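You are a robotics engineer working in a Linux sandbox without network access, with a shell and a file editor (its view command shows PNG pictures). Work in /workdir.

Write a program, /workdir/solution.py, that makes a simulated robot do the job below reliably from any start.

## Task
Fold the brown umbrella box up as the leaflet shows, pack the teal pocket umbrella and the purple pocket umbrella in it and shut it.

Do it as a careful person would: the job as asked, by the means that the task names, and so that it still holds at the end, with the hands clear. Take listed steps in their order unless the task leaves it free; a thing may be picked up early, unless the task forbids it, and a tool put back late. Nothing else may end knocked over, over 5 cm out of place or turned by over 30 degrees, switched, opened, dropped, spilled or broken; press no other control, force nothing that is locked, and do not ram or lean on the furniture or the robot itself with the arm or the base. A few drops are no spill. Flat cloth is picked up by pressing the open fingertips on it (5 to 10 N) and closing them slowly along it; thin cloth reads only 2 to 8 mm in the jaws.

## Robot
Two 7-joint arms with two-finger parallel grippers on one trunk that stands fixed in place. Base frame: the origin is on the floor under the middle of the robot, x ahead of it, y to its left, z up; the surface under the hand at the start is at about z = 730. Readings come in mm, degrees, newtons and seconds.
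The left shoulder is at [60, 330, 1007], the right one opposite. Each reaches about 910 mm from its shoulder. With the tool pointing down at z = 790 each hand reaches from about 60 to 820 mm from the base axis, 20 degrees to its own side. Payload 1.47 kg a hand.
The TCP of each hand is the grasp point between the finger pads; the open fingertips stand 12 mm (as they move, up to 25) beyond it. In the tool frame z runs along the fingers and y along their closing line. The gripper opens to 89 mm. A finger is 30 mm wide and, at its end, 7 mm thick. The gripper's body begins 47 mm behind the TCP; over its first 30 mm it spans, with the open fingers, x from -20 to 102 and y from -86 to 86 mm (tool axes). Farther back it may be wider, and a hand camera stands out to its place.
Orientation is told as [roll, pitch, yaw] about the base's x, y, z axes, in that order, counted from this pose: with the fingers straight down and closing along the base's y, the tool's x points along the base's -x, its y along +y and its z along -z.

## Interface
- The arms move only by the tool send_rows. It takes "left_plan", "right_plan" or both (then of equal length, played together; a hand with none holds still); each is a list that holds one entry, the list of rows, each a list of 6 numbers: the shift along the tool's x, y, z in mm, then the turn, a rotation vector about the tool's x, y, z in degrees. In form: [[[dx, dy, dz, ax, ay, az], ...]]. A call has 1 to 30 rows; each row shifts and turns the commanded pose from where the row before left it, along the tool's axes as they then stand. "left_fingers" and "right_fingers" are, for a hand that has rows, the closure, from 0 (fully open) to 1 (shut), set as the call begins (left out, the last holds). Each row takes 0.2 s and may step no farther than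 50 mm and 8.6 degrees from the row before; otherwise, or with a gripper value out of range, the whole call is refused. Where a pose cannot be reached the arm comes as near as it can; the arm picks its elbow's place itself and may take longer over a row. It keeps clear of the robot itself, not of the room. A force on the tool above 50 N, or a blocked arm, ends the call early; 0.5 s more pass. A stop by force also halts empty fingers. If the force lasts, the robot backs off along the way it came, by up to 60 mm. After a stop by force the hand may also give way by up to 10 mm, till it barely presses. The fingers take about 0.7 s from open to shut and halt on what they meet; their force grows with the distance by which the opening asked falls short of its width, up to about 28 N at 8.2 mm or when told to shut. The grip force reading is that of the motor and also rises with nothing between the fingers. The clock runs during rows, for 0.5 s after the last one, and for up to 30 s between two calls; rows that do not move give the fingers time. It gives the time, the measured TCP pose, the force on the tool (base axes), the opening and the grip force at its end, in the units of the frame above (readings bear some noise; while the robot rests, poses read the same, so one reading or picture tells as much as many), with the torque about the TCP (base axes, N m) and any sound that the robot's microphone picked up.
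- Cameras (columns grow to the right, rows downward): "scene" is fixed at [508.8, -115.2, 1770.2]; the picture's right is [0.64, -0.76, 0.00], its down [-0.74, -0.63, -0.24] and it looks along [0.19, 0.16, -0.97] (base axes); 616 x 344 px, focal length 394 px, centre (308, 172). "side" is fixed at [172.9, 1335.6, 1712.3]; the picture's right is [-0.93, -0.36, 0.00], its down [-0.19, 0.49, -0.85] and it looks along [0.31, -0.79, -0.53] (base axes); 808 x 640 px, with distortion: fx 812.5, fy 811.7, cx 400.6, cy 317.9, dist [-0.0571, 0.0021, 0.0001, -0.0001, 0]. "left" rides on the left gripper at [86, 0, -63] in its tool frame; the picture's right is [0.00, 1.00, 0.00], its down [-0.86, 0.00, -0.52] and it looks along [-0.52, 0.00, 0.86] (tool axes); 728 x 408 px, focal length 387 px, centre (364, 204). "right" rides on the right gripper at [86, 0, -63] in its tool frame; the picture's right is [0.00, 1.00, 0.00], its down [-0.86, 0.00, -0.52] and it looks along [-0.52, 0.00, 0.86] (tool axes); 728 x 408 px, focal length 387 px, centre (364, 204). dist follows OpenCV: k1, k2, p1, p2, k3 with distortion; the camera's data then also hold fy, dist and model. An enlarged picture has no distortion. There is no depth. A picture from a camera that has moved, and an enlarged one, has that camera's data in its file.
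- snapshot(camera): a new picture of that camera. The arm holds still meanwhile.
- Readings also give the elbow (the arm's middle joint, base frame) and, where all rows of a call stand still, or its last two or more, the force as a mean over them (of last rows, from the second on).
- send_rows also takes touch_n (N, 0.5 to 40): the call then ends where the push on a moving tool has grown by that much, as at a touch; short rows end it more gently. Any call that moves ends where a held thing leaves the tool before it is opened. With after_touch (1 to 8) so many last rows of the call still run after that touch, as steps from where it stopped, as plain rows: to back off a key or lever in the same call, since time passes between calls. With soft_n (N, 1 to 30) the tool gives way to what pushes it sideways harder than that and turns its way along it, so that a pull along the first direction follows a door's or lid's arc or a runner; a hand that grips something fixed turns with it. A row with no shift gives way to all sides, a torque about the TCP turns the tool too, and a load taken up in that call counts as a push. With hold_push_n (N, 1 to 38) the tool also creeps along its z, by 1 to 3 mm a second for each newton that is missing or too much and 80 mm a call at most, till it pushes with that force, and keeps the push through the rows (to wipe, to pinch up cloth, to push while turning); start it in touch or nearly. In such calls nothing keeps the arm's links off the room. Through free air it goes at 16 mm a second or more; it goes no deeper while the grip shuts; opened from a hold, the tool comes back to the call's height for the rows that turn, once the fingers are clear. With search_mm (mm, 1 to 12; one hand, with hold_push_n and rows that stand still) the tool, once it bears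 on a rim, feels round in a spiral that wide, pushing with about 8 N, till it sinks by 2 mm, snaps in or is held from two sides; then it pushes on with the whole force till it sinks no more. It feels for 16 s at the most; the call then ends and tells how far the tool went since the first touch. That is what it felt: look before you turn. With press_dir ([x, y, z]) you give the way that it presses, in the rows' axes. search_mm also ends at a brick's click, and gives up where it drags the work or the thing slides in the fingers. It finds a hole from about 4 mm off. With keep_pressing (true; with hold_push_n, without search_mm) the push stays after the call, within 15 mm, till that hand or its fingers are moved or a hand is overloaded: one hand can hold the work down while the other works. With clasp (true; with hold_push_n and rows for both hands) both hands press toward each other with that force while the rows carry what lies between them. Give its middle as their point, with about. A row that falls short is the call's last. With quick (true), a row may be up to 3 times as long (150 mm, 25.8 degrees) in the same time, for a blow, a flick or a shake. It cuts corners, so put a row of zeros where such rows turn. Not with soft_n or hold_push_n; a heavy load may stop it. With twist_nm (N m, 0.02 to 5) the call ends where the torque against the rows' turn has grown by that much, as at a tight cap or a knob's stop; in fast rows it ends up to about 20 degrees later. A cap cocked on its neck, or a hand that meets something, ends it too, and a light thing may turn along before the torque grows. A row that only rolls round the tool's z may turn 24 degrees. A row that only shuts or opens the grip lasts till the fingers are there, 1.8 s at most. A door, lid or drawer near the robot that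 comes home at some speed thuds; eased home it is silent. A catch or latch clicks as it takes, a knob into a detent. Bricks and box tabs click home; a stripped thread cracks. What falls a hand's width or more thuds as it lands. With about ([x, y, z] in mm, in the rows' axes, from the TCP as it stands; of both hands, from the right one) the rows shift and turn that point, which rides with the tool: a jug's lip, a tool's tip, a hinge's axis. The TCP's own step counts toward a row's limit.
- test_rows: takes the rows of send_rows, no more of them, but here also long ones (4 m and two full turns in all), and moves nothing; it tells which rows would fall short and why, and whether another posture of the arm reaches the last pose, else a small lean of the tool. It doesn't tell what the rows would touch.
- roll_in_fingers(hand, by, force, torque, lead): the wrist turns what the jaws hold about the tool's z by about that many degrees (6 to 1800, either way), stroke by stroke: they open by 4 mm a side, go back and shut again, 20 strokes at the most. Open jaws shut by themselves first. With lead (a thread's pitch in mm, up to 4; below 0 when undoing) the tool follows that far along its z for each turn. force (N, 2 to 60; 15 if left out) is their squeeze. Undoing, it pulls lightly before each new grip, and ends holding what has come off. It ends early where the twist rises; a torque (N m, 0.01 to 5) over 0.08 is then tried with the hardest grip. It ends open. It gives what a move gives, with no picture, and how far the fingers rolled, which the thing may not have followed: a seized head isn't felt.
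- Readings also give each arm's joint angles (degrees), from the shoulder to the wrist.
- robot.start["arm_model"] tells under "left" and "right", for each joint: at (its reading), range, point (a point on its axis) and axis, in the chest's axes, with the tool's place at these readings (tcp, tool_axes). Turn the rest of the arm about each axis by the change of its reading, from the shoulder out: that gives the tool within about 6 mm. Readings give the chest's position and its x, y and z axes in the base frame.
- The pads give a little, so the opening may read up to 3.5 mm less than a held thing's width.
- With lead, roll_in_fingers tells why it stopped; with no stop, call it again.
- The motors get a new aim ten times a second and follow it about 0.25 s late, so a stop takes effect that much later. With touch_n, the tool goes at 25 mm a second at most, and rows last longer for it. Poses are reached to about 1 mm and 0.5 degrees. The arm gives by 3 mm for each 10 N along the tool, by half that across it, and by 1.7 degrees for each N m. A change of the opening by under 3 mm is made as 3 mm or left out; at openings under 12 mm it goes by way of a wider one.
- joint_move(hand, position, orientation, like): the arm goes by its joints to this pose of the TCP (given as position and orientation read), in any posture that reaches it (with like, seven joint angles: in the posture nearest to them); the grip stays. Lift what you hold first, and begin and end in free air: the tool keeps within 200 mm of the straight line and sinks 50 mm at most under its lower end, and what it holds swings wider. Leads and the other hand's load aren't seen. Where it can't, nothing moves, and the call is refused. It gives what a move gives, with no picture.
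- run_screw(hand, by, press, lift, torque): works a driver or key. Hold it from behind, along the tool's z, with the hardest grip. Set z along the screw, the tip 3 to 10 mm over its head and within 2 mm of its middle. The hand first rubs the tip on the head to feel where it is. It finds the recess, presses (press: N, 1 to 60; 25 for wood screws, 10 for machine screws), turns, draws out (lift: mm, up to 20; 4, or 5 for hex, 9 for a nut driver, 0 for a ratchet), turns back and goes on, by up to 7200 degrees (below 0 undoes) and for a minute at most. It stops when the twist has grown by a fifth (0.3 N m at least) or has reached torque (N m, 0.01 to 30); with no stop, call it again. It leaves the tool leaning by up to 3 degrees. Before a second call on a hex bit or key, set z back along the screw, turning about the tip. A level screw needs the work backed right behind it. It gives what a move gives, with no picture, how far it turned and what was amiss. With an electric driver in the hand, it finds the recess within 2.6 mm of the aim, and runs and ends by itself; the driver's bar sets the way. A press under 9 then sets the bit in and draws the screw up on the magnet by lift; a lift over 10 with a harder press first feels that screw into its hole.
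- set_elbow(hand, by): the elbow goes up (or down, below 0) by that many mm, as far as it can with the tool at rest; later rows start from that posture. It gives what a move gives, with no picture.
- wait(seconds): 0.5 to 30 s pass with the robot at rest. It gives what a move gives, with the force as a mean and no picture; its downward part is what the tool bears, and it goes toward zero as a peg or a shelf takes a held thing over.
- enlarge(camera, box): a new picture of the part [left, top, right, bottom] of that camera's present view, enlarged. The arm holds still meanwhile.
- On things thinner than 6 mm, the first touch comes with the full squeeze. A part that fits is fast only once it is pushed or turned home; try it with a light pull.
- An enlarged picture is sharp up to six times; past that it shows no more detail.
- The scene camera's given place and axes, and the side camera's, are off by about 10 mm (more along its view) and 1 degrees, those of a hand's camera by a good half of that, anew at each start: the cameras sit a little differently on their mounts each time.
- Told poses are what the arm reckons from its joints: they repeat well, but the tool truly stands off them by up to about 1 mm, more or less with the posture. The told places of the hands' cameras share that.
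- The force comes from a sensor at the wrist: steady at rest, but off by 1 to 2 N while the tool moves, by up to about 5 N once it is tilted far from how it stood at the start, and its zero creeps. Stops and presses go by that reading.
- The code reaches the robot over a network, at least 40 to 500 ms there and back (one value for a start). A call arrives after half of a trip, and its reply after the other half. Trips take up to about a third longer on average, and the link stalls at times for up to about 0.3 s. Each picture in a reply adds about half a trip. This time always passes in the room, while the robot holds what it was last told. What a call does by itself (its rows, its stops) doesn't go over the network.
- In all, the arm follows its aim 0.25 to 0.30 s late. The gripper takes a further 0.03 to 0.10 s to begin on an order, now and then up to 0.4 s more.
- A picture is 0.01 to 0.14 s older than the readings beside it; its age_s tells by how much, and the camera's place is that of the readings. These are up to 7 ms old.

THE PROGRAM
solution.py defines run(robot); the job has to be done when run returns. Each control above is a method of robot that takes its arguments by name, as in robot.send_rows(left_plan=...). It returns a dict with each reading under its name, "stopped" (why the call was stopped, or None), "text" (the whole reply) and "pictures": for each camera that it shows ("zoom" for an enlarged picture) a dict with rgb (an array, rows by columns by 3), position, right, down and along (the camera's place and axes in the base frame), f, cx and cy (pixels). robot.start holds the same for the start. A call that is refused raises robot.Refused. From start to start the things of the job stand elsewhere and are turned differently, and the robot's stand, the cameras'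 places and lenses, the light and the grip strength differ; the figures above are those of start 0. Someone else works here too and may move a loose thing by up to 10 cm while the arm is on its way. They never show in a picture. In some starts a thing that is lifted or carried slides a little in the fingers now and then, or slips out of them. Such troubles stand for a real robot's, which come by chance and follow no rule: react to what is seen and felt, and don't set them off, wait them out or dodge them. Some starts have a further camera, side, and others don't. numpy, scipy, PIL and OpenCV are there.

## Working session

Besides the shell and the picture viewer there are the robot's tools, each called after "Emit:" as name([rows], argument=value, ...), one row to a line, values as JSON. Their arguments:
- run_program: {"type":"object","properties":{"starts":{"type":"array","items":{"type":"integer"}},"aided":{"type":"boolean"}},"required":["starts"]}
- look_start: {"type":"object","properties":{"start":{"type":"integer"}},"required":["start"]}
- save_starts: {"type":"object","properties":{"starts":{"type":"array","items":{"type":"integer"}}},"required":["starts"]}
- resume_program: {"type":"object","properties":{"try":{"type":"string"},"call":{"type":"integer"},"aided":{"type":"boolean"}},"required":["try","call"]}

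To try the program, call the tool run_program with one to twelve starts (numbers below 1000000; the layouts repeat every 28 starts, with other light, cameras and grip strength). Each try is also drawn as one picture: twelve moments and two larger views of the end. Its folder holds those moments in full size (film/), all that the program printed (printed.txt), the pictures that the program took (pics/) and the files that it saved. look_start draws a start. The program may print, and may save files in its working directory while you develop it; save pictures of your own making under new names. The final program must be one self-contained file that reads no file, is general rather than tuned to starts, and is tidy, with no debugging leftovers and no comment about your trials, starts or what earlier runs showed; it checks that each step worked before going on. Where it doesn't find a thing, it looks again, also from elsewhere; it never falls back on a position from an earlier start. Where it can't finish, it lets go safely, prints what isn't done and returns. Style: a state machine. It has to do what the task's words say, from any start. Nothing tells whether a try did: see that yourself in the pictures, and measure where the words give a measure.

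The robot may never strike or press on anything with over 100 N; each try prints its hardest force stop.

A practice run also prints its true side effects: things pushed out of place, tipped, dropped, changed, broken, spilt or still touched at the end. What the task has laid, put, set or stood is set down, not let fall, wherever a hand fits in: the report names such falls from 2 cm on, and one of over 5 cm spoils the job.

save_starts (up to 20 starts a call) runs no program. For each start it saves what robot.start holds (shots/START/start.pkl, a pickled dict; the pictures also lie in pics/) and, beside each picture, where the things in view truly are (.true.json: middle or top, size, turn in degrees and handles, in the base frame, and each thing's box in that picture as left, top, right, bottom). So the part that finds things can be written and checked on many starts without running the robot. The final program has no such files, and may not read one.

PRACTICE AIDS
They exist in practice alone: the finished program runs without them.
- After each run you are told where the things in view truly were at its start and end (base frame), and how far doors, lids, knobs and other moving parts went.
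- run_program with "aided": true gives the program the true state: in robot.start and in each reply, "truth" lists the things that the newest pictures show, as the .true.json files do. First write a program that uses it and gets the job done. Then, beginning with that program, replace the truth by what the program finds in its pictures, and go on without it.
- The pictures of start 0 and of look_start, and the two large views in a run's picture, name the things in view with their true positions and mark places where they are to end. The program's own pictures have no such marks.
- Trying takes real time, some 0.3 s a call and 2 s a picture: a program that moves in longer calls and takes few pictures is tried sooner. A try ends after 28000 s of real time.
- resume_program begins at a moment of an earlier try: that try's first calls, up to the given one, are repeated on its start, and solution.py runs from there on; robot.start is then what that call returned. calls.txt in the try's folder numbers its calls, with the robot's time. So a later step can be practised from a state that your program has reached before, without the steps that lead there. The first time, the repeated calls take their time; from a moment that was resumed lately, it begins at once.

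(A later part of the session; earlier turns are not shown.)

Emit:
run_program(starts=[0,3,6,11,21,5,9,17], aided=true)

```text
start 0: the program ran to its end; ended at 674 s after 320 calls; force stops 0; side effects: none; picture: runs/032_start0/film.png
truly, at the start (base frame, mm): brown umbrella box middle [607.0, -7.0, 731.0], turned -61.0 degrees; teal pocket umbrella middle [596.0, 279.0, 744.0], turned -105.0 degrees; brown umbrella box inside top [608.0, -6.0, 733.0], turned -61.0 degrees; purple pocket umbrella middle [606.0, -276.0, 744.0], turned -72.0 degrees; brown umbrella box inner wall middle [487.0, -74.0, 731.0], turned to 0.0 degrees (shut 90.0, open 0.0); brown umbrella box wall top middle [508.0, -62.0, 731.0], turned to -0.0 degrees (shut 90.0, open 0.0); brown umbrella box left front ear middle [468.0, 57.0, 731.0], turned to -0.0 degrees (shut 90.0, open 0.0); brown umbrella box left side middle [546.0, 101.0, 731.0], turned to 0.0 degrees (shut 90.0, open 0.0); brown umbrella box front wall middle [530.0, -50.0, 731.0], turned to -0.0 degrees (shut 90.0, open 0.0); brown umbrella box right front ear middle [588.0, -158.0, 731.0], turned to -0.0 degrees (shut 90.0, open 0.0); brown umbrella box left back ear middle [623.0, 143.0, 731.0], turned to 0.0 degrees (shut 90.0, open 0.0); brown umbrella box right side middle [667.0, -114.0, 731.0], turned to 0.0 degrees (shut 90.0, open 0.0); brown umbrella box left lid wing middle [703.0, 177.0, 731.0], turned to 0.0 degrees (shut 90.0, open 0.0); brown umbrella box back wall middle [684.0, 37.0, 731.0], turned to -0.0 degrees (shut 90.0, open 0.0); brown umbrella box right back ear middle [743.0, -71.0, 731.0], turned to 0.0 degrees (shut 90.0, open 0.0); brown umbrella box lid middle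 [756.0, 77.0, 731.0], turned to -0.0 degrees (shut 90.0, open 0.0)
truly, at the end (base frame, mm): brown umbrella box middle [521.0, -117.0, 731.0], turned 1.0 degrees; teal pocket umbrella middle [521.0, -80.0, 747.0], turned -90.0 degrees; brown umbrella box inside top [521.0, -115.0, 733.0], turned 1.0 degrees; purple pocket umbrella middle [520.0, -136.0, 747.0], turned -89.0 degrees; brown umbrella box wall top middle [522.0, -180.0, 775.0], turned to 86.2 degrees (shut 90.0, open 0.0); brown umbrella box lid flap middle [520.0, -73.0, 879.0], turned to 90.2 degrees (shut 90.0, open 0.0); brown umbrella box front wall middle [522.0, -184.0, 753.0], turned to 89.3 degrees (shut 90.0, open 0.0); brown umbrella box inner wall middle [522.0, -177.0, 754.0], turned to 92.8 degrees (shut 90.0, open 0.0); brown umbrella box lid middle [520.0, -40.0, 824.0], turned to 54.4 degrees (shut 90.0, open 0.0); brown umbrella box right front ear middle [596.0, -179.0, 753.0], turned to 89.5 degrees (shut 90.0, open 0.0); brown umbrella box left front ear middle [447.0, -181.0, 753.0], turned to 89.5 degrees (shut 90.0, open 0.0); brown umbrella box left lid wing middle [422.0, -58.0, 823.0], turned to 86.4 degrees (shut 90.0, open 0.0); brown umbrella box right lid wing middle [619.0, -55.0, 823.0], turned to 84.6 degrees (shut 90.0, open 0.0); brown umbrella box right side middle [623.0, -115.0, 753.0], turned to 89.4 degrees (shut 90.0, open 0.0); brown umbrella box left side middle [419.0, -118.0, 753.0], turned to 89.4 degrees (shut 90.0, open 0.0); brown umbrella box back wall middle [520.0, -37.0, 748.0], turned to 51.3 degrees (shut 90.0, open 0.0)
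truly, parts that move: brown umbrella box inner wall turns from 90 (shut) to 0 (open) degrees: 0 at the start, 0 to 111.1 on the way, 92.8 at the end; brown umbrella box wall top turns from 90 (shut) to 0 (open) degrees: -0 at the start, -0 to 97.9 on the way, 86.2 at the end; brown umbrella box left front ear turns from 90 (shut) to 0 (open) degrees: -0 at the start, -17.9 to 134.5 on the way, 89.5 at the end; brown umbrella box left side turns from 90 (shut) to 0 (open) degrees: 0 at the start, 0 to 142.4 on the way, 89.4 at the end; brown umbrella box front wall turns from 90 (shut) to 0 (open) degrees: -0 at the start, -0 to 90.6 on the way, 89.3 at the end; brown umbrella box right front ear turns from 90 (shut) to 0 (open) degrees: -0 at the start, -18 to 134.2 on the way, 89.5 at the end; brown umbrella box left back ear turns from 90 (shut) to 0 (open) degrees: 0 at the start, -17.9 to 155.9 on the way, 88.3 at the end; brown umbrella box right side turns from 90 (shut) to 0 (open) degrees: 0 at the start, 0 to 142.4 on the way, 89.4 at the end
shut: a finger met something on its way down
shut: a finger met something on its way down
shut: a finger met something on its way down
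Not done: the step "shut" did not work out, nor were the steps after it taken.

start 3: the program ran to its end; ended at 860 s after 369 calls; force stops 3, the hardest at 65 N; side effects: none; picture: runs/032_start3/film.png
truly, at the start (base frame, mm): brown umbrella box middle [583.0, -110.0, 731.0], turned -54.0 degrees; teal pocket umbrella middle [597.0, 174.0, 744.0], turned -89.0 degrees; brown umbrella box inside top [584.0, -109.0, 733.0], turned -54.0 degrees; purple pocket umbrella middle [608.0, -343.0, 744.0], turned -53.0 degrees; brown umbrella box left side middle [511.0, -10.0, 731.0], turned to 0.0 degrees (shut 90.0, open 0.0); brown umbrella box left back ear middle [583.0, 41.0, 731.0], turned to 0.0 degrees (shut 90.0, open 0.0); brown umbrella box inner wall middle [471.0, -190.0, 731.0], turned to 0.0 degrees (shut 90.0, open 0.0); brown umbrella box wall top middle [491.0, -176.0, 731.0], turned to -0.0 degrees (shut 90.0, open 0.0); brown umbrella box front wall middle [511.0, -161.0, 731.0], turned to -0.0 degrees (shut 90.0, open 0.0); brown umbrella box left front ear middle [438.0, -62.0, 731.0], turned to -0.0 degrees (shut 90.0, open 0.0); brown umbrella box right front ear middle [581.0, -262.0, 731.0], turned to -0.0 degrees (shut 90.0, open 0.0); brown umbrella box left lid wing middle [659.0, 83.0, 731.0], turned to 0.0 degrees (shut 90.0, open 0.0); brown umbrella box right side middle [655.0, -210.0, 731.0], turned to 0.0 degrees (shut 90.0, open 0.0); brown umbrella box back wall middle [655.0, -59.0, 731.0], turned to -0.0 degrees (shut 90.0, open 0.0); brown umbrella box lid middle [722.0, -10.0, 731.0], turned to -0.0 degrees (shut 90.0, open 0.0); brown umbrella box right back ear middle [726.0, -159.0, 731.0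], turned to 0.0 degrees (shut 90.0, open 0.0)
truly, at the end (base frame, mm): brown umbrella box middle [519.0, 65.0, 731.0], turned -180.0 degrees; teal pocket umbrella middle [519.0, 85.0, 747.0], turned -90.0 degrees; brown umbrella box inside top [519.0, 64.0, 733.0], turned -180.0 degrees; purple pocket umbrella middle [517.0, 32.0, 747.0], turned -90.0 degrees; brown umbrella box wall top middle [519.0, 129.0, 775.0], turned to 84.1 degrees (shut 90.0, open 0.0); brown umbrella box lid flap middle [519.0, 22.0, 878.0], turned to 90.5 degrees (shut 90.0, open 0.0); brown umbrella box front wall middle [519.0, 132.0, 753.0], turned to 89.3 degrees (shut 90.0, open 0.0); brown umbrella box inner wall middle [519.0, 125.0, 754.0], turned to 94.9 degrees (shut 90.0, open 0.0); brown umbrella box left front ear middle [594.0, 129.0, 754.0], turned to 89.5 degrees (shut 90.0, open 0.0); brown umbrella box right front ear middle [445.0, 129.0, 754.0], turned to 89.5 degrees (shut 90.0, open 0.0); brown umbrella box lid middle [519.0, -11.0, 824.0], turned to 54.8 degrees (shut 90.0, open 0.0); brown umbrella box left lid wing middle [620.0, 5.0, 823.0], turned to 77.8 degrees (shut 90.0, open 0.0); brown umbrella box right lid wing middle [419.0, 5.0, 823.0], turned to 78.4 degrees (shut 90.0, open 0.0); brown umbrella box left side middle [621.0, 65.0, 753.0], turned to 88.7 degrees (shut 90.0, open 0.0); brown umbrella box right side middle [417.0, 65.0, 753.0], turned to 88.7 degrees (shut 90.0, open 0.0); brown umbrella box back wall middle [519.0, -15.0, 748.0], turned to 51.2 degrees (shut 90.0, open 0.0)
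truly, parts that move: brown umbrella box left side turns from 90 (shut) to 0 (open) degrees: 0 at the start, 0 to 140.9 on the way, 88.7 at the end; brown umbrella box left back ear turns from 90 (shut) to 0 (open) degrees: 0 at the start, -13.6 to 153.8 on the way, 89.7 at the end; brown umbrella box inner wall turns from 90 (shut) to 0 (open) degrees: 0 at the start, 0 to 108.7 on the way, 94.9 at the end; brown umbrella box wall top turns from 90 (shut) to 0 (open) degrees: -0 at the start, -0 to 97.9 on the way, 84.1 at the end; brown umbrella box front wall turns from 90 (shut) to 0 (open) degrees: -0 at the start, -0 to 90.7 on the way, 89.3 at the end; brown umbrella box left front ear turns from 90 (shut) to 0 (open) degrees: -0 at the start, -13.6 to 134.8 on the way, 89.5 at the end; brown umbrella box right front ear turns from 90 (shut) to 0 (open) degrees: -0 at the start, -20.8 to 133 on the way, 89.5 at the end; brown umbrella box left lid wing turns from 90 (shut) to 0 (open) degrees: 0 at the start, 0 to 142.2 on the way, 77.8 at the end
back_wall: a finger did not come down where it should
shut: a pose is out of reach
shut: stopped in row 26 (right hand): the force on the tool passed its limit at 60 N (the readings are from after the stop); the commanded pose is now the measured one
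shut: stopped in row 25 (right hand): the force on the tool passed its limit at 65 N (the readings are from after the stop); the commanded pose is now the measured one
shut: stopped in row 25 (right hand): the force on the tool passed its limit at 57 N (the readings are from after the stop); the commanded pose is now the measured one
Not done: the step "shut" did not work out, nor were the steps after it taken.

start 6: the program ran to its end; ended at 658 s after 341 calls; force stops 3, the hardest at 64 N; side effects: none; picture: runs/032_start6/film.png
truly, at the start (base frame, mm): brown umbrella box middle [475.0, 56.0, 731.0], turned -90.0 degrees; teal pocket umbrella middle [526.0, 321.0, 744.0], turned -71.0 degrees; brown umbrella box inside top [476.0, 56.0, 733.0], turned -90.0 degrees; purple pocket umbrella middle [518.0, -217.0, 744.0], turned -91.0 degrees; brown umbrella box right side middle [474.0, -67.0, 731.0], turned to 0.0 degrees (shut 90.0, open 0.0); brown umbrella box right front ear middle [384.0, -66.0, 731.0], turned to -0.0 degrees (shut 90.0, open 0.0); brown umbrella box left front ear middle [385.0, 180.0, 731.0], turned to -0.0 degrees (shut 90.0, open 0.0); brown umbrella box right back ear middle [561.0, -67.0, 731.0], turned to 0.0 degrees (shut 90.0, open 0.0); brown umbrella box left side middle [475.0, 180.0, 731.0], turned to 0.0 degrees (shut 90.0, open 0.0); brown umbrella box front wall middle [386.0, 57.0, 731.0], turned to -0.0 degrees (shut 90.0, open 0.0); brown umbrella box left back ear middle [563.0, 179.0, 731.0], turned to 0.0 degrees (shut 90.0, open 0.0); brown umbrella box wall top middle [361.0, 57.0, 731.0], turned to -0.0 degrees (shut 90.0, open 0.0); brown umbrella box inner wall middle [337.0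, 57.0, 731.0], turned to 0.0 degrees (shut 90.0, open 0.0); brown umbrella box right lid wing middle [648.0, -58.0, 731.0], turned to 0.0 degrees (shut 90.0, open 0.0); brown umbrella box back wall middle [563.0, 56.0, 731.0], turned to -0.0 degrees (shut 90.0, open 0.0); brown umbrella box left lid wing middle [649.0, 168.0, 731.0], turned to 0.0 degrees (shut 90.0, open 0.0)
truly, at the end (base frame, mm): brown umbrella box middle [419.0, -82.0, 731.0], turned 0.0 degrees; teal pocket umbrella middle [418.0, -51.0, 747.0], turned -90.0 degrees; brown umbrella box inside top [419.0, -81.0, 733.0], turned 0.0 degrees; purple pocket umbrella middle [418.0, -104.0, 747.0], turned -90.0 degrees; brown umbrella box wall top middle [419.0, -146.0, 775.0], turned to 83.5 degrees (shut 90.0, open 0.0); brown umbrella box lid flap middle [419.0, -38.0, 879.0], turned to 89.0 degrees (shut 90.0, open 0.0); brown umbrella box front wall middle [419.0, -149.0, 753.0], turned to 89.3 degrees (shut 90.0, open 0.0); brown umbrella box inner wall middle [419.0, -142.0, 754.0], turned to 95.5 degrees (shut 90.0, open 0.0); brown umbrella box right front ear middle [493.0, -146.0, 753.0], turned to 89.5 degrees (shut 90.0, open 0.0); brown umbrella box lid middle [419.0, -5.0, 824.0], turned to 54.5 degrees (shut 90.0, open 0.0); brown umbrella box left front ear middle [344.0, -146.0, 753.0], turned to 89.5 degrees (shut 90.0, open 0.0); brown umbrella box right lid wing middle [518.0, -21.0, 823.0], turned to 84.1 degrees (shut 90.0, open 0.0); brown umbrella box left lid wing middle [320.0, -21.0, 823.0], turned to 84.0 degrees (shut 90.0, open 0.0); brown umbrella box right side middle [521.0, -82.0, 753.0], turned to 89.5 degrees (shut 90.0, open 0.0); brown umbrella box left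 side middle [317.0, -82.0, 753.0], turned to 89.5 degrees (shut 90.0, open 0.0); brown umbrella box back wall middle [419.0, -2.0, 748.0], turned to 51.0 degrees (shut 90.0, open 0.0)
truly, parts that move: brown umbrella box right side turns from 90 (shut) to 0 (open) degrees: 0 at the start, 0 to 141.8 on the way, 89.5 at the end; brown umbrella box right front ear turns from 90 (shut) to 0 (open) degrees: -0 at the start, -16.3 to 136.5 on the way, 89.5 at the end; brown umbrella box left front ear turns from 90 (shut) to 0 (open) degrees: -0 at the start, -17 to 132.3 on the way, 89.5 at the end; brown umbrella box right back ear turns from 90 (shut) to 0 (open) degrees: 0 at the start, -16.3 to 156.3 on the way, 90.4 at the end; brown umbrella box left side turns from 90 (shut) to 0 (open) degrees: 0 at the start, 0 to 142.1 on the way, 89.5 at the end; brown umbrella box front wall turns from 90 (shut) to 0 (open) degrees: -0 at the start, -0 to 90.6 on the way, 89.3 at the end; brown umbrella box left back ear turns from 90 (shut) to 0 (open) degrees: 0 at the start, -17 to 155 on the way, 89.7 at the end; brown umbrella box wall top turns from 90 (shut) to 0 (open) degrees: -0 at the start, -0 to 96.5 on the way, 83.5 at the end
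shut: stopped in row 25 (left hand): the force on the tool passed its limit at 58 N (the readings are from after the stop); the commanded pose is now the measured one
shut: stopped in row 25 (left hand): the force on the tool passed its limit at 60 N (the readings are from after the stop); the commanded pose is now the measured one
shut: stopped in row 25 (left hand): the force on the tool passed its limit at 64 N (the readings are from after the stop); the commanded pose is now the measured one
Not done: the step "shut" did not work out, nor were the steps after it taken.

start 11: the program ran to its end; ended at 699 s after 342 calls; force stops 3, the hardest at 66 N; side effects: none; picture: runs/032_start11/film.png
truly, at the start (base frame, mm): brown umbrella box middle [572.0, -109.0, 731.0], turned -85.0 degrees; teal pocket umbrella middle [573.0, 170.0, 744.0], turned -119.0 degrees; brown umbrella box inside top [574.0, -109.0, 733.0], turned -85.0 degrees; purple pocket umbrella middle [567.0, -362.0, 744.0], turned -100.0 degrees; brown umbrella box right front ear middle [493.0, -240.0, 731.0], turned to -0.0 degrees (shut 90.0, open 0.0); brown umbrella box inner wall middle [435.0, -122.0, 731.0], turned to 0.0 degrees (shut 90.0, open 0.0); brown umbrella box wall top middle [459.0, -120.0, 731.0], turned to -0.0 degrees (shut 90.0, open 0.0); brown umbrella box right side middle [583.0, -232.0, 731.0], turned to 0.0 degrees (shut 90.0, open 0.0); brown umbrella box front wall middle [484.0, -117.0, 731.0], turned to -0.0 degrees (shut 90.0, open 0.0); brown umbrella box right back ear middle [670.0, -224.0, 731.0], turned to 0.0 degrees (shut 90.0, open 0.0); brown umbrella box left front ear middle [471.0, 5.0, 731.0], turned to -0.0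 degrees (shut 90.0, open 0.0); brown umbrella box back wall middle [660.0, -101.0, 731.0], turned to -0.0 degrees (shut 90.0, open 0.0)
truly, at the end (base frame, mm): brown umbrella box middle [469.0, 2.0, 731.0], turned -180.0 degrees; teal pocket umbrella middle [469.0, 20.0, 747.0], turned -90.0 degrees; brown umbrella box inside top [469.0, 1.0, 733.0], turned -180.0 degrees; purple pocket umbrella middle [468.0, -30.0, 747.0], turned -89.0 degrees; brown umbrella box wall top middle [469.0, 66.0, 775.0], turned to 82.8 degrees (shut 90.0, open 0.0); brown umbrella box lid flap middle [469.0, -42.0, 879.0], turned to 88.9 degrees (shut 90.0, open 0.0); brown umbrella box front wall middle [469.0, 69.0, 753.0], turned to 89.4 degrees (shut 90.0, open 0.0); brown umbrella box inner wall middle [469.0, 62.0, 754.0], turned to 96.1 degrees (shut 90.0, open 0.0); brown umbrella box lid middle [469.0, -75.0, 824.0], turned to 54.5 degrees (shut 90.0, open 0.0); brown umbrella box right front ear middle [394.0, 66.0, 754.0], turned to 89.5 degrees (shut 90.0, open 0.0); brown umbrella box left front ear middle [544.0, 66.0, 753.0], turned to 89.5 degrees (shut 90.0, open 0.0); brown umbrella box left lid wing middle [568.0, -59.0, 823.0], turned to 82.9 degrees (shut 90.0, open 0.0); brown umbrella box right lid wing middle [369.0, -59.0, 823.0], turned to 79.0 degrees (shut 90.0, open 0.0); brown umbrella box left side middle [571.0, 2.0, 753.0], turned to 88.9 degrees (shut 90.0, open 0.0); brown umbrella box right side middle [367.0, 2.0, 753.0], turned to 88.7 degrees (shut 90.0, open 0.0); brown umbrella box back wall middle [469.0, -78.0, 748.0], turned to 50.9 degrees (shut 90.0, open 0.0)
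truly, parts that move: brown umbrella box right front ear turns from 90 (shut) to 0 (open) degrees: -0 at the start, -20.4 to 134.4 on the way, 89.5 at the end; brown umbrella box inner wall turns from 90 (shut) to 0 (open) degrees: 0 at the start, 0 to 110.1 on the way, 96.1 at the end; brown umbrella box wall top turns from 90 (shut) to 0 (open) degrees: -0 at the start, -0 to 97.6 on the way, 82.8 at the end; brown umbrella box right side turns from 90 (shut) to 0 (open) degrees: 0 at the start, 0 to 143.3 on the way, 88.7 at the end; brown umbrella box front wall turns from 90 (shut) to 0 (open) degrees: -0 at the start, -0 to 90.6 on the way, 89.4 at the end; brown umbrella box right back ear turns from 90 (shut) to 0 (open) degrees: 0 at the start, -20.3 to 154.4 on the way, 89.5 at the end; brown umbrella box left front ear turns from 90 (shut) to 0 (open) degrees: -0 at the start, -14.5 to 134.1 on the way, 89.5 at the end; brown umbrella box back wall turns from 90 (shut) to 0 (open) degrees: -0 at the start, -0.3 to 90.6 on the way, 50.9 at the end
shut: stopped in row 25 (right hand): the force on the tool passed its limit at 66 N (the readings are from after the stop); the commanded pose is now the measured one
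shut: stopped in row 25 (right hand): the force on the tool passed its limit at 60 N (the readings are from after the stop); the commanded pose is now the measured one
shut: stopped in row 24 (right hand): the force on the tool passed its limit at 57 N (the readings are from after the stop); the commanded pose is now the measured one
Not done: the step "shut" did not work out, nor were the steps after it taken.

start 21: the program ran to its end; ended at 705 s after 348 calls; force stops 3, the hardest at 54 N; side effects: none; picture: runs/032_start21/film.png
truly, at the start (base frame, mm): brown umbrella box middle [598.0, -4.0, 731.0], turned -65.0 degrees; teal pocket umbrella middle [607.0, 290.0, 744.0], turned -116.0 degrees; brown umbrella box inside top [599.0, -3.0, 733.0], turned -65.0 degrees; purple pocket umbrella middle [612.0, -245.0, 744.0], turned -116.0 degrees; brown umbrella box right front ear middle [569.0, -154.0, 731.0], turned to -0.0 degrees (shut 90.0, open 0.0); brown umbrella box inner wall middle [473.0, -63.0, 731.0], turned to 0.0 degrees (shut 90.0, open 0.0); brown umbrella box wall top middle [495.0, -53.0, 731.0], turned to -0.0 degrees (shut 90.0, open 0.0); brown umbrella box front wall middle [518.0, -42.0, 731.0], turned to -0.0 degrees (shut 90.0, open 0.0); brown umbrella box right side middle [650.0, -115.0, 731.0], turned to 0.0 degrees (shut 90.0, open 0.0); brown umbrella box left front ear middle [463.0, 68.0, 731.0], turned to -0.0 degrees (shut 90.0, open 0.0); brown umbrella box right back ear middle [729.0, -78.0, 731.0], turned to 0.0 degrees (shut 90.0, open 0.0); brown umbrella box back wall middle [677.0, 34.0, 731.0], turned to -0.0 degrees (shut 90.0, open 0.0); brown umbrella box left side middle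 [545.0, 107.0, 731.0], turned to 0.0 degrees (shut 90.0, open 0.0)
truly, at the end (base frame, mm): brown umbrella box middle [531.0, -99.0, 731.0], turned -6.0 degrees; teal pocket umbrella middle [533.0, -61.0, 747.0], turned -96.0 degrees; brown umbrella box inside top [531.0, -97.0, 733.0], turned -6.0 degrees; purple pocket umbrella middle [529.0, -118.0, 747.0], turned -96.0 degrees; brown umbrella box lid flap middle [544.0, 21.0, 885.0], turned to 88.8 degrees (shut 90.0, open 0.0); brown umbrella box wall top middle [524.0, -162.0, 775.0], turned to 79.8 degrees (shut 90.0, open 0.0); brown umbrella box inner wall middle [525.0, -158.0, 755.0], turned to 99.1 degrees (shut 90.0, open 0.0); brown umbrella box front wall middle [524.0, -165.0, 753.0], turned to 89.4 degrees (shut 90.0, open 0.0); brown umbrella box lid middle [543.0, 17.0, 821.0], turned to 22.7 degrees (shut 90.0, open 0.0); brown umbrella box left lid wing middle [444.0, 13.0, 829.0], turned to 84.6 degrees (shut 90.0, open 0.0); brown umbrella box left front ear middle [450.0, -154.0, 754.0], turned to 89.5 degrees (shut 90.0, open 0.0); brown umbrella box right front ear middle [599.0, -170.0, 754.0], turned to 89.9 degrees (shut 90.0, open 0.0); brown umbrella box left side middle [430.0, -88.0, 753.0], turned to 88.8 degrees (shut 90.0, open 0.0); brown umbrella box right side middle [633.0, -110.0, 753.0], turned to 88.4 degrees (shut 90.0, open 0.0); brown umbrella box right lid wing middle [643.0, -7.0, 829.0], turned to 71.9 degrees (shut 90.0, open 0.0); brown umbrella box left back ear middle [460.0, -28.0, 753.0], turned to 90.5 degrees (shut 90.0, open 0.0)
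truly, parts that move: brown umbrella box right front ear turns from 90 (shut) to 0 (open) degrees: -0 at the start, -16.9 to 133.8 on the way, 89.9 at the end; brown umbrella box inner wall turns from 90 (shut) to 0 (open) degrees: 0 at the start, 0 to 108.9 on the way, 99.1 at the end; brown umbrella box wall top turns from 90 (shut) to 0 (open) degrees: -0 at the start, -0 to 97.8 on the way, 79.8 at the end; brown umbrella box front wall turns from 90 (shut) to 0 (open) degrees: -0 at the start, -0 to 90.6 on the way, 89.4 at the end; brown umbrella box right side turns from 90 (shut) to 0 (open) degrees: 0 at the start, 0 to 142 on the way, 88.4 at the end; brown umbrella box left front ear turns from 90 (shut) to 0 (open) degrees: -0 at the start, -16.3 to 135.5 on the way, 89.5 at the end; brown umbrella box right back ear turns from 90 (shut) to 0 (open) degrees: 0 at the start, -16.9 to 153.6 on the way, 89.3 at the end; brown umbrella box back wall turns from 90 (shut) to 0 (open) degrees: -0 at the start, -0.2 to 90.9 on the way, 90.4 at the end
back_wall: a finger did not come down where it should
back_wall: a finger did not come down where it should
shut: stopped in row 27 (left hand): the force on the tool passed its limit at 52 N (the readings are from after the stop); the commanded pose is now the measured one
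shut: a finger met something on its way down
shut: stopped in row 6 (left hand): the force on the tool passed its limit at 54 N (the readings are from after the stop); the commanded pose is now the measured one
shut: stopped in row 27 (left hand): the force on the tool passed its limit at 51 N (the readings are from after the stop); the commanded pose is now the measured one
Not done: the step "shut" did not work out, nor were the steps after it taken.

start 5: the program ran to its end; ended at 770 s after 342 calls; force stops 3, the hardest at 67 N; side effects: none; picture: runs/032_start5/film.png
truly, at the start (base frame, mm): brown umbrella box middle [566.0, -5.0, 731.0], turned -75.0 degrees; teal pocket umbrella middle [543.0, 222.0, 744.0], turned -74.0 degrees; brown umbrella box inside top [568.0, -4.0, 733.0], turned -75.0 degrees; purple pocket umbrella middle [564.0, -322.0, 744.0], turned -102.0 degrees; brown umbrella box left front ear middle [447.0, 91.0, 731.0], turned to -0.0 degrees (shut 90.0, open 0.0); brown umbrella box left side middle [535.0, 114.0, 731.0], turned to 0.0 degrees (shut 90.0, open 0.0); brown umbrella box left back ear middle [619.0, 137.0, 731.0], turned to 0.0 degrees (shut 90.0, open 0.0); brown umbrella box front wall middle [481.0, -27.0, 731.0], turned to -0.0 degrees (shut 90.0, open 0.0); brown umbrella box wall top middle [457.0, -34.0, 731.0], turned to -0.0 degrees (shut 90.0, open 0.0); brown umbrella box inner wall middle [433.0, -40.0, 731.0], turned to 0.0 degrees (shut 90.0, open 0.0); brown umbrella box back wall middle [652.0, 18.0, 731.0], turned to -0.0 degrees (shut 90.0, open 0.0); brown umbrella box left lid wing middle [705.0, 149.0, 731.0], turned to 0.0 degrees (shut 90.0, open 0.0)
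truly, at the end (base frame, mm): brown umbrella box middle [469.0, 65.0, 731.0], turned -180.0 degrees; teal pocket umbrella middle [469.0, 84.0, 747.0], turned -90.0 degrees; brown umbrella box inside top [469.0, 64.0, 733.0], turned -180.0 degrees; purple pocket umbrella middle [468.0, 34.0, 747.0], turned -90.0 degrees; brown umbrella box wall top middle [469.0, 129.0, 775.0], turned to 84.6 degrees (shut 90.0, open 0.0); brown umbrella box lid flap middle [469.0, 21.0, 879.0], turned to 89.9 degrees (shut 90.0, open 0.0); brown umbrella box front wall middle [469.0, 132.0, 753.0], turned to 89.3 degrees (shut 90.0, open 0.0); brown umbrella box inner wall middle [469.0, 125.0, 754.0], turned to 94.4 degrees (shut 90.0, open 0.0); brown umbrella box lid middle [469.0, -12.0, 824.0], turned to 54.6 degrees (shut 90.0, open 0.0); brown umbrella box left front ear middle [543.0, 129.0, 753.0], turned to 89.5 degrees (shut 90.0, open 0.0); brown umbrella box right front ear middle [394.0, 129.0, 753.0], turned to 89.5 degrees (shut 90.0, open 0.0); brown umbrella box left lid wing middle [567.0, 4.0, 823.0], turned to 84.9 degrees (shut 90.0, open 0.0); brown umbrella box right lid wing middle [370.0, 4.0, 823.0], turned to 84.7 degrees (shut 90.0, open 0.0); brown umbrella box left side middle [570.0, 65.0, 753.0], turned to 89.6 degrees (shut 90.0, open 0.0); brown umbrella box right side middle [367.0, 65.0, 753.0], turned to 89.5 degrees (shut 90.0, open 0.0); brown umbrella box back wall middle [469.0, -15.0, 748.0], turned to 50.9 degrees (shut 90.0, open 0.0)
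truly, parts that move: brown umbrella box left front ear turns from 90 (shut) to 0 (open) degrees: -0 at the start, -14.9 to 134.9 on the way, 89.5 at the end; brown umbrella box left side turns from 90 (shut) to 0 (open) degrees: 0 at the start, 0 to 141.5 on the way, 89.6 at the end; brown umbrella box left back ear turns from 90 (shut) to 0 (open) degrees: 0 at the start, -14.9 to 153.1 on the way, 89 at the end; brown umbrella box front wall turns from 90 (shut) to 0 (open) degrees: -0 at the start, -0 to 90.6 on the way, 89.3 at the end; brown umbrella box wall top turns from 90 (shut) to 0 (open) degrees: -0 at the start, -0 to 97.7 on the way, 84.6 at the end; brown umbrella box inner wall turns from 90 (shut) to 0 (open) degrees: 0 at the start, 0 to 109.3 on the way, 94.4 at the end; brown umbrella box back wall turns from 90 (shut) to 0 (open) degrees: -0 at the start, -0.3 to 90.6 on the way, 50.9 at the end; brown umbrella box left lid wing turns from 90 (shut) to 0 (open) degrees: 0 at the start, 0 to 143.2 on the way, 84.9 at the end
shut: stopped in row 26 (right hand): the force on the tool passed its limit at 67 N (the readings are from after the stop); the commanded pose is now the measured one
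shut: stopped in row 25 (right hand): the force on the tool passed its limit at 57 N (the readings are from after the stop); the commanded pose is now the measured one
shut: stopped in row 26 (right hand): the force on the tool passed its limit at 58 N (the readings are from after the stop); the commanded pose is now the measured one
Not done: the step "shut" did not work out, nor were the steps after it taken.

start 9: the program ran to its end; ended at 643 s after 332 calls; force stops 3, the hardest at 66 N; side effects: none; picture: runs/032_start9/film.png
truly, at the start (base frame, mm): brown umbrella box middle [514.0, -11.0, 731.0], turned -117.0 degrees; teal pocket umbrella middle [545.0, 259.0, 744.0], turned -122.0 degrees; brown umbrella box inside top [515.0, -12.0, 733.0], turned -117.0 degrees; purple pocket umbrella middle [487.0, -304.0, 744.0], turned -98.0 degrees; brown umbrella box right side middle [457.0, -121.0, 731.0], turned to 0.0 degrees (shut 90.0, open 0.0); brown umbrella box right back ear middle [535.0, -161.0, 731.0], turned to 0.0 degrees (shut 90.0, open 0.0); brown umbrella box right front ear middle [377.0, -79.0, 731.0], turned to -0.0 degrees (shut 90.0, open 0.0); brown umbrella box left front ear middle [490.0, 139.0, 731.0], turned to -0.0 degrees (shut 90.0, open 0.0); brown umbrella box right lid wing middle [616.0, -192.0, 731.0], turned to 0.0 degrees (shut 90.0, open 0.0); brown umbrella box front wall middle [435.0, 29.0, 731.0], turned to -0.0 degrees (shut 90.0, open 0.0); brown umbrella box back wall middle [592.0, -52.0, 731.0], turned to -0.0 degrees (shut 90.0, open 0.0); brown umbrella box inner wall middle [391.0, 52.0, 731.0], turned to 0.0 degrees (shut 90.0, open 0.0); brown umbrella box wall top middle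 [413.0, 40.0, 731.0], turned to -0.0 degrees (shut 90.0, open 0.0); brown umbrella box left side middle [570.0, 98.0, 731.0], turned to 0.0 degrees (shut 90.0, open 0.0); brown umbrella box lid middle [666.0, -90.0, 731.0], turned to -0.0 degrees (shut 90.0, open 0.0); brown umbrella box left back ear middle [648.0, 58.0, 731.0], turned to 0.0 degrees (shut 90.0, open 0.0)
truly, at the end (base frame, mm): brown umbrella box middle [426.0, 96.0, 731.0], turned -176.0 degrees; teal pocket umbrella middle [425.0, 118.0, 747.0], turned -86.0 degrees; brown umbrella box inside top [426.0, 94.0, 733.0], turned -176.0 degrees; purple pocket umbrella middle [427.0, 64.0, 747.0], turned -86.0 degrees; brown umbrella box lid flap middle [429.0, 56.0, 878.0], turned to 89.2 degrees (shut 90.0, open 0.0); brown umbrella box wall top middle [422.0, 159.0, 775.0], turned to 85.8 degrees (shut 90.0, open 0.0); brown umbrella box front wall middle [422.0, 163.0, 753.0], turned to 89.3 degrees (shut 90.0, open 0.0); brown umbrella box inner wall middle [422.0, 156.0, 754.0], turned to 93.2 degrees (shut 90.0, open 0.0); brown umbrella box left front ear middle [496.0, 164.0, 753.0], turned to 89.5 degrees (shut 90.0, open 0.0); brown umbrella box right front ear middle [348.0, 155.0, 753.0], turned to 89.5 degrees (shut 90.0, open 0.0); brown umbrella box lid middle [431.0, 21.0, 824.0], turned to 55.1 degrees (shut 90.0, open 0.0); brown umbrella box left lid wing middle [528.0, 43.0, 822.0], turned to 84.0 degrees (shut 90.0, open 0.0); brown umbrella box right lid wing middle [332.0, 31.0, 822.0], turned to 84.2 degrees (shut 90.0, open 0.0); brown umbrella box left side middle [528.0, 102.0, 753.0], turned to 89.8 degrees (shut 90.0, open 0.0); brown umbrella box right side middle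 [325.0, 90.0, 753.0], turned to 89.7 degrees (shut 90.0, open 0.0); brown umbrella box left back ear middle [507.0, 38.0, 753.0], turned to 90.1 degrees (shut 90.0, open 0.0)
truly, parts that move: brown umbrella box right side turns from 90 (shut) to 0 (open) degrees: 0 at the start, 0 to 141.4 on the way, 89.7 at the end; brown umbrella box right back ear turns from 90 (shut) to 0 (open) degrees: 0 at the start, -14.6 to 153.9 on the way, 98.1 at the end; brown umbrella box right front ear turns from 90 (shut) to 0 (open) degrees: -0 at the start, -14.7 to 134.7 on the way, 89.5 at the end; brown umbrella box left front ear turns from 90 (shut) to 0 (open) degrees: -0 at the start, -16.9 to 134.8 on the way, 89.5 at the end; brown umbrella box right lid wing turns from 90 (shut) to 0 (open) degrees: 0 at the start, 0 to 143.6 on the way, 84.2 at the end; brown umbrella box front wall turns from 90 (shut) to 0 (open) degrees: -0 at the start, -0 to 90.7 on the way, 89.3 at the end; brown umbrella box back wall turns from 90 (shut) to 0 (open) degrees: -0 at the start, -0.3 to 90.6 on the way, 52 at the end; brown umbrella box inner wall turns from 90 (shut) to 0 (open) degrees: 0 at the start, 0 to 108.5 on the way, 93.2 at the end
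shut: stopped in row 24 (right hand): the force on the tool passed its limit at 62 N (the readings are from after the stop); the commanded pose is now the measured one
shut: stopped in row 25 (right hand): the force on the tool passed its limit at 66 N (the readings are from after the stop); the commanded pose is now the measured one
shut: stopped in row 24 (right hand): the force on the tool passed its limit at 66 N (the readings are from after the stop); the commanded pose is now the measured one
Not done: the step "shut" did not work out, nor were the steps after it taken.

start 17: the program ran to its end; ended at 654 s after 341 calls; force stops 3, the hardest at 66 N; side effects: none; picture: runs/032_start17/film.png
truly, at the start (base frame, mm): brown umbrella box middle [522.0, 124.0, 731.0], turned -71.0 degrees; teal pocket umbrella middle [593.0, 397.0, 744.0], turned -128.0 degrees; brown umbrella box inside top [524.0, 124.0, 733.0], turned -71.0 degrees; purple pocket umbrella middle [557.0, -176.0, 744.0], turned -114.0 degrees; brown umbrella box right front ear middle [476.0, -22.0, 731.0], turned to -0.0 degrees (shut 90.0, open 0.0); brown umbrella box right side middle [561.0, 7.0, 731.0], turned to 0.0 degrees (shut 90.0, open 0.0); brown umbrella box left front ear middle [397.0, 211.0, 731.0], turned to -0.0 degrees (shut 90.0, open 0.0); brown umbrella box wall top middle [415.0, 88.0, 731.0], turned to -0.0 degrees (shut 90.0, open 0.0); brown umbrella box inner wall middle [392.0, 80.0, 731.0], turned to 0.0 degrees (shut 90.0, open 0.0); brown umbrella box front wall middle [438.0, 95.0, 731.0], turned to -0.0 degrees (shut 90.0, open 0.0); brown umbrella box left side middle [483.0, 240.0, 731.0], turned to 0.0 degrees (shut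 90.0, open 0.0); brown umbrella box right back ear middle [644.0, 35.0, 731.0], turned to 0.0 degrees (shut 90.0, open 0.0); brown umbrella box left back ear middle [566.0, 268.0, 731.0], turned to 0.0 degrees (shut 90.0, open 0.0); brown umbrella box back wall middle [606.0, 152.0, 731.0], turned to -0.0 degrees (shut 90.0, open 0.0); brown umbrella box left lid wing middle [651.0, 286.0, 731.0], turned to 0.0 degrees (shut 90.0, open 0.0); brown umbrella box right lid wing middle [723.0, 72.0, 731.0], turned to 0.0 degrees (shut 90.0, open 0.0)
truly, at the end (base frame, mm): brown umbrella box middle [477.0, -18.0, 731.0], turned -6.0 degrees; teal pocket umbrella middle [480.0, 15.0, 747.0], turned -96.0 degrees; brown umbrella box inside top [477.0, -16.0, 733.0], turned -6.0 degrees; purple pocket umbrella middle [475.0, -38.0, 747.0], turned -96.0 degrees; brown umbrella box lid flap middle [481.0, 24.0, 879.0], turned to 87.8 degrees (shut 90.0, open 0.0); brown umbrella box wall top middle [471.0, -81.0, 775.0], turned to 84.9 degrees (shut 90.0, open 0.0); brown umbrella box front wall middle [470.0, -84.0, 753.0], turned to 89.3 degrees (shut 90.0, open 0.0); brown umbrella box inner wall middle [471.0, -77.0, 754.0], turned to 94.1 degrees (shut 90.0, open 0.0); brown umbrella box left front ear middle [397.0, -74.0, 753.0], turned to 89.6 degrees (shut 90.0, open 0.0); brown umbrella box right front ear middle [544.0, -88.0, 753.0], turned to 89.6 degrees (shut 90.0, open 0.0); brown umbrella box lid middle [484.0, 58.0, 824.0], turned to 54.7 degrees (shut 90.0, open 0.0); brown umbrella box left lid wing middle [385.0, 51.0, 823.0], turned to 84.7 degrees (shut 90.0, open 0.0); brown umbrella box right lid wing middle [581.0, 32.0, 823.0], turned to 84.3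 degrees (shut 90.0, open 0.0); brown umbrella box left side middle [376.0, -8.0, 753.0], turned to 90.6 degrees (shut 90.0, open 0.0); brown umbrella box right side middle [578.0, -28.0, 753.0], turned to 90.6 degrees (shut 90.0, open 0.0); brown umbrella box left back ear middle [407.0, 53.0, 753.0], turned to 89.8 degrees (shut 90.0, open 0.0)
truly, parts that move: brown umbrella box right front ear turns from 90 (shut) to 0 (open) degrees: -0 at the start, -17.8 to 134.6 on the way, 89.6 at the end; brown umbrella box right side turns from 90 (shut) to 0 (open) degrees: 0 at the start, 0 to 142.3 on the way, 90.6 at the end; brown umbrella box left front ear turns from 90 (shut) to 0 (open) degrees: -0 at the start, -14.4 to 134.6 on the way, 89.6 at the end; brown umbrella box wall top turns from 90 (shut) to 0 (open) degrees: -0 at the start, -0 to 96.6 on the way, 84.9 at the end; brown umbrella box inner wall turns from 90 (shut) to 0 (open) degrees: 0 at the start, 0 to 111 on the way, 94.1 at the end; brown umbrella box front wall turns from 90 (shut) to 0 (open) degrees: -0 at the start, -0 to 90.6 on the way, 89.3 at the end; brown umbrella box left side turns from 90 (shut) to 0 (open) degrees: 0 at the start, 0 to 141.2 on the way, 90.6 at the end; brown umbrella box right back ear turns from 90 (shut) to 0 (open) degrees: 0 at the start, -17.7 to 154.9 on the way, 89.5 at the end
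shut: stopped in row 25 (left hand): the force on the tool passed its limit at 66 N (the readings are from after the stop); the commanded pose is now the measured one
shut: stopped in row 25 (left hand): the force on the tool passed its limit at 59 N (the readings are from after the stop); the commanded pose is now the measured one
shut: stopped in row 25 (left hand): the force on the tool passed its limit at 61 N (the readings are from after the stop); the commanded pose is now the measured one
Not done: the step "shut" did not work out, nor were the steps after it taken.
```

```bash
cd /workdir; for s in 6 0 3; do echo "--- $s"; awk '/==== shut/{c++} c==1' runs/032_start$s/log.txt | head -14 | cut -c1-250; done; grep -c . runs/032_start6/log.txt; for s in 0 3 6 11 21 5 9 17; do echo $s $(grep "^====" runs/032_start$s/log.txt | awk '{print $2}' | grep -v inspect | tr '\n' ' ') $(grep -c UNSURE runs/032_start$s/log.txt); done
```

```text
--- 6
==== shut call 285 t547 cpu18 None
   #286 t550 L 240.4,-0.0,71.0 F-0.1,-0.5,0.4 g0 R -83.7,-0.1,53.5 F0.5,0.1,0.0 g0 
   #287 t552 R -82.9,0.4,27.3 F0.3,-0.3,-0.3 g0 
   #288 t558 L -5.0,0.1,81.4 F1.1,0.3,1.1 g0 bw=91 lbe=90 lwg=86 lid=67 rwg=87 box=421,-93,731/91/0 teal=419,-56,747/1/0 purple=420,-115,747/1/0
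   #289 t560 R -68.4,0.6,55.2 F-1.6,0.1,0.0 g0 f=102 lid=66
   #290 t562 L -10.9,-0.9,65.7 F2.6,0.2,3.8 g0 R -68.5,-0.0,50.0 F-2.8,-0.2,-0.2 g0 f=103 lwg=87 lid=77
   #291 t564 R -113.9,0.4,68.3 F0.3,0.3,-0.2 g0 f=97 lid=78
   #292 t566 L -12.9,-0.4,42.5 F2.2,1.7,7.2 g0 f=89 lwg=88 lid=92 rwg=88
   #293 t572 L -13.0,-0.5,42.5 F2.1,1.6,7.3 g0 
   #294 t573 L -12.2,-0.5,49.0 F0.4,0.1,0.0 g0 bw=88 lwg=87 lid=90 rwg=87
   #295 t575 L -12.6,-0.7,148.9 F0.1,0.1,0.0 g0 bw=52 lwg=84 lid=54 rwg=84
==== inspect call 295 t575 cpu18 
find_box()
   #296 t577 L 214.9,-0.3,207.3 F-0.3,-0.3,0.0 g88 R -100.9,0.5,177.2 F0.0,0.6,-0.3 g89 
--- 0
==== shut call 285 t609 cpu18 None
   #286 t613 L 240.3,-0.5,70.1 F-0.0,-0.6,0.1 g0 R -83.2,0.3,53.4 F1.0,0.4,-0.5 g0 
   #287 t615 R -83.2,0.1,27.4 F0.5,0.1,-0.3 g0 
   #288 t621 L -5.3,0.4,81.5 F0.5,-0.4,1.1 g0 bw=91 lwg=87 lid=68 rwg=87
   #289 t624 R -67.7,0.0,55.2 F-0.4,0.3,-0.9 g0 f=103 lid=67
   #290 t626 L -11.2,-0.8,67.2 F3.5,0.2,4.9 g0 R -69.0,-0.1,49.6 F-3.0,-0.2,-0.1 g0 f=102 lid=77
   #291 t628 R -113.7,0.2,67.4 F0.6,0.3,-0.7 g0 bw=90 f=97 lid=79
   #292 t630 L -12.8,-0.4,43.3 F1.9,1.6,6.6 g0 bw=91 f=90 lwg=88 lid=92 rwg=88
   #293 t636 L -12.9,-0.6,43.2 F1.7,1.5,6.8 g0 
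   #294 t638 L -12.4,-0.7,48.7 F0.2,-0.7,0.1 g0 bw=89 lwg=87 lid=90 rwg=87
   #295 t639 L -12.4,-0.4,149.7 F-0.1,-0.7,-0.6 g0 bw=52 lwg=86 lid=55 rwg=85
==== inspect call 295 t639 cpu18 
find_box()
   #296 t642 L 215.6,-0.4,207.5 F0.1,-0.6,-0.5 g89 R -99.9,-0.1,176.9 F0.2,-0.1,-0.7 g89 
--- 3
==== shut call 307 t715 cpu19 None
   #308 t719 L -83.2,0.2,53.7 F0.1,0.3,-0.4 g0 R 240.4,-0.6,69.4 F0.2,0.1,0.3 g0 
   #309 t722 L -83.4,0.3,27.0 F-0.0,0.2,-0.1 g0 
   #310 t728 R -5.5,0.4,81.5 F1.2,-0.3,1.4 g0 bw=91 lwg=87 lid=67 rbe=90 rwg=87 box=522,74,731/-90/0 teal=522,93,747/0/0 purple=520,38,747/0/0
   #311 t731 L -68.1,-0.1,54.7 F-1.1,0.4,-0.4 g0 f=102
   #312 t733 L -68.8,-0.1,49.2 F-3.1,1.0,-0.4 g0 R -11.0,0.6,65.8 F3.2,-0.8,4.2 g0 f=103 lid=77
   #313 t735 L -113.9,-0.2,68.2 F-0.0,0.1,-0.3 g0 bw=90 f=97 lid=78
   #314 t738 R -13.0,0.0,42.3 F1.5,-0.7,5.8 g0 bw=91 f=90 lwg=88 lid=92 rwg=88
   #315 t744 R -13.0,0.1,42.3 F1.4,-0.6,5.8 g0 
   #316 t746 R -12.8,-0.0,48.9 F0.4,0.0,0.6 g0 bw=89 lwg=87 lid=89
   #317 t748 R -12.0,1.2,116.0 F-0.5,0.2,1.6 g0 [right hand out of reach,: row 3 (row 3: joint 1 at its end (1 is at the shoulder); short by 33.0 mm and 0.0 degrees)] bw=80 f=91 lid=64 rwg=87
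get_clear()
let_go(left)
   #318 t750 L -113.9,0.6,98.5 F-0.0,0.2,-0.6 g0 bw=81
524
0 survey side bring side ears ears front lock wing wing look_round bring flap back_wall pack pack shut shut look_round shut look_round shut look_round 4
3 survey side bring side ears ears front lock clear_way wing wing look_round bring flap back_wall pack pack back_wall look_round shut look_round shut look_round bring shut look_round shut look_round bring 4
6 survey side bring side ears ears front lock wing wing look_round bring flap back_wall pack pack shut shut look_round bring shut look_round shut look_round bring 4
11 survey side bring side ears ears front lock wing wing look_round bring flap back_wall pack pack shut shut look_round bring shut look_round shut look_round bring 4
21 survey side bring side ears ears front lock wing wing look_round bring flap back_wall pack pack back_wall look_round back_wall look_round shut look_round shut look_round shut look_round bring shut look_round 4
5 survey side bring side ears ears front lock wing wing look_round bring flap back_wall pack pack shut shut look_round bring shut look_round shut look_round bring 4
9 survey side bring side ears ears front lock wing wing look_round bring flap back_wall pack pack shut shut look_round shut look_round bring shut look_round 4
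17 survey side bring side ears ears front lock wing bring wing look_round bring flap back_wall pack pack shut shut look_round shut look_round bring shut look_round 4
```

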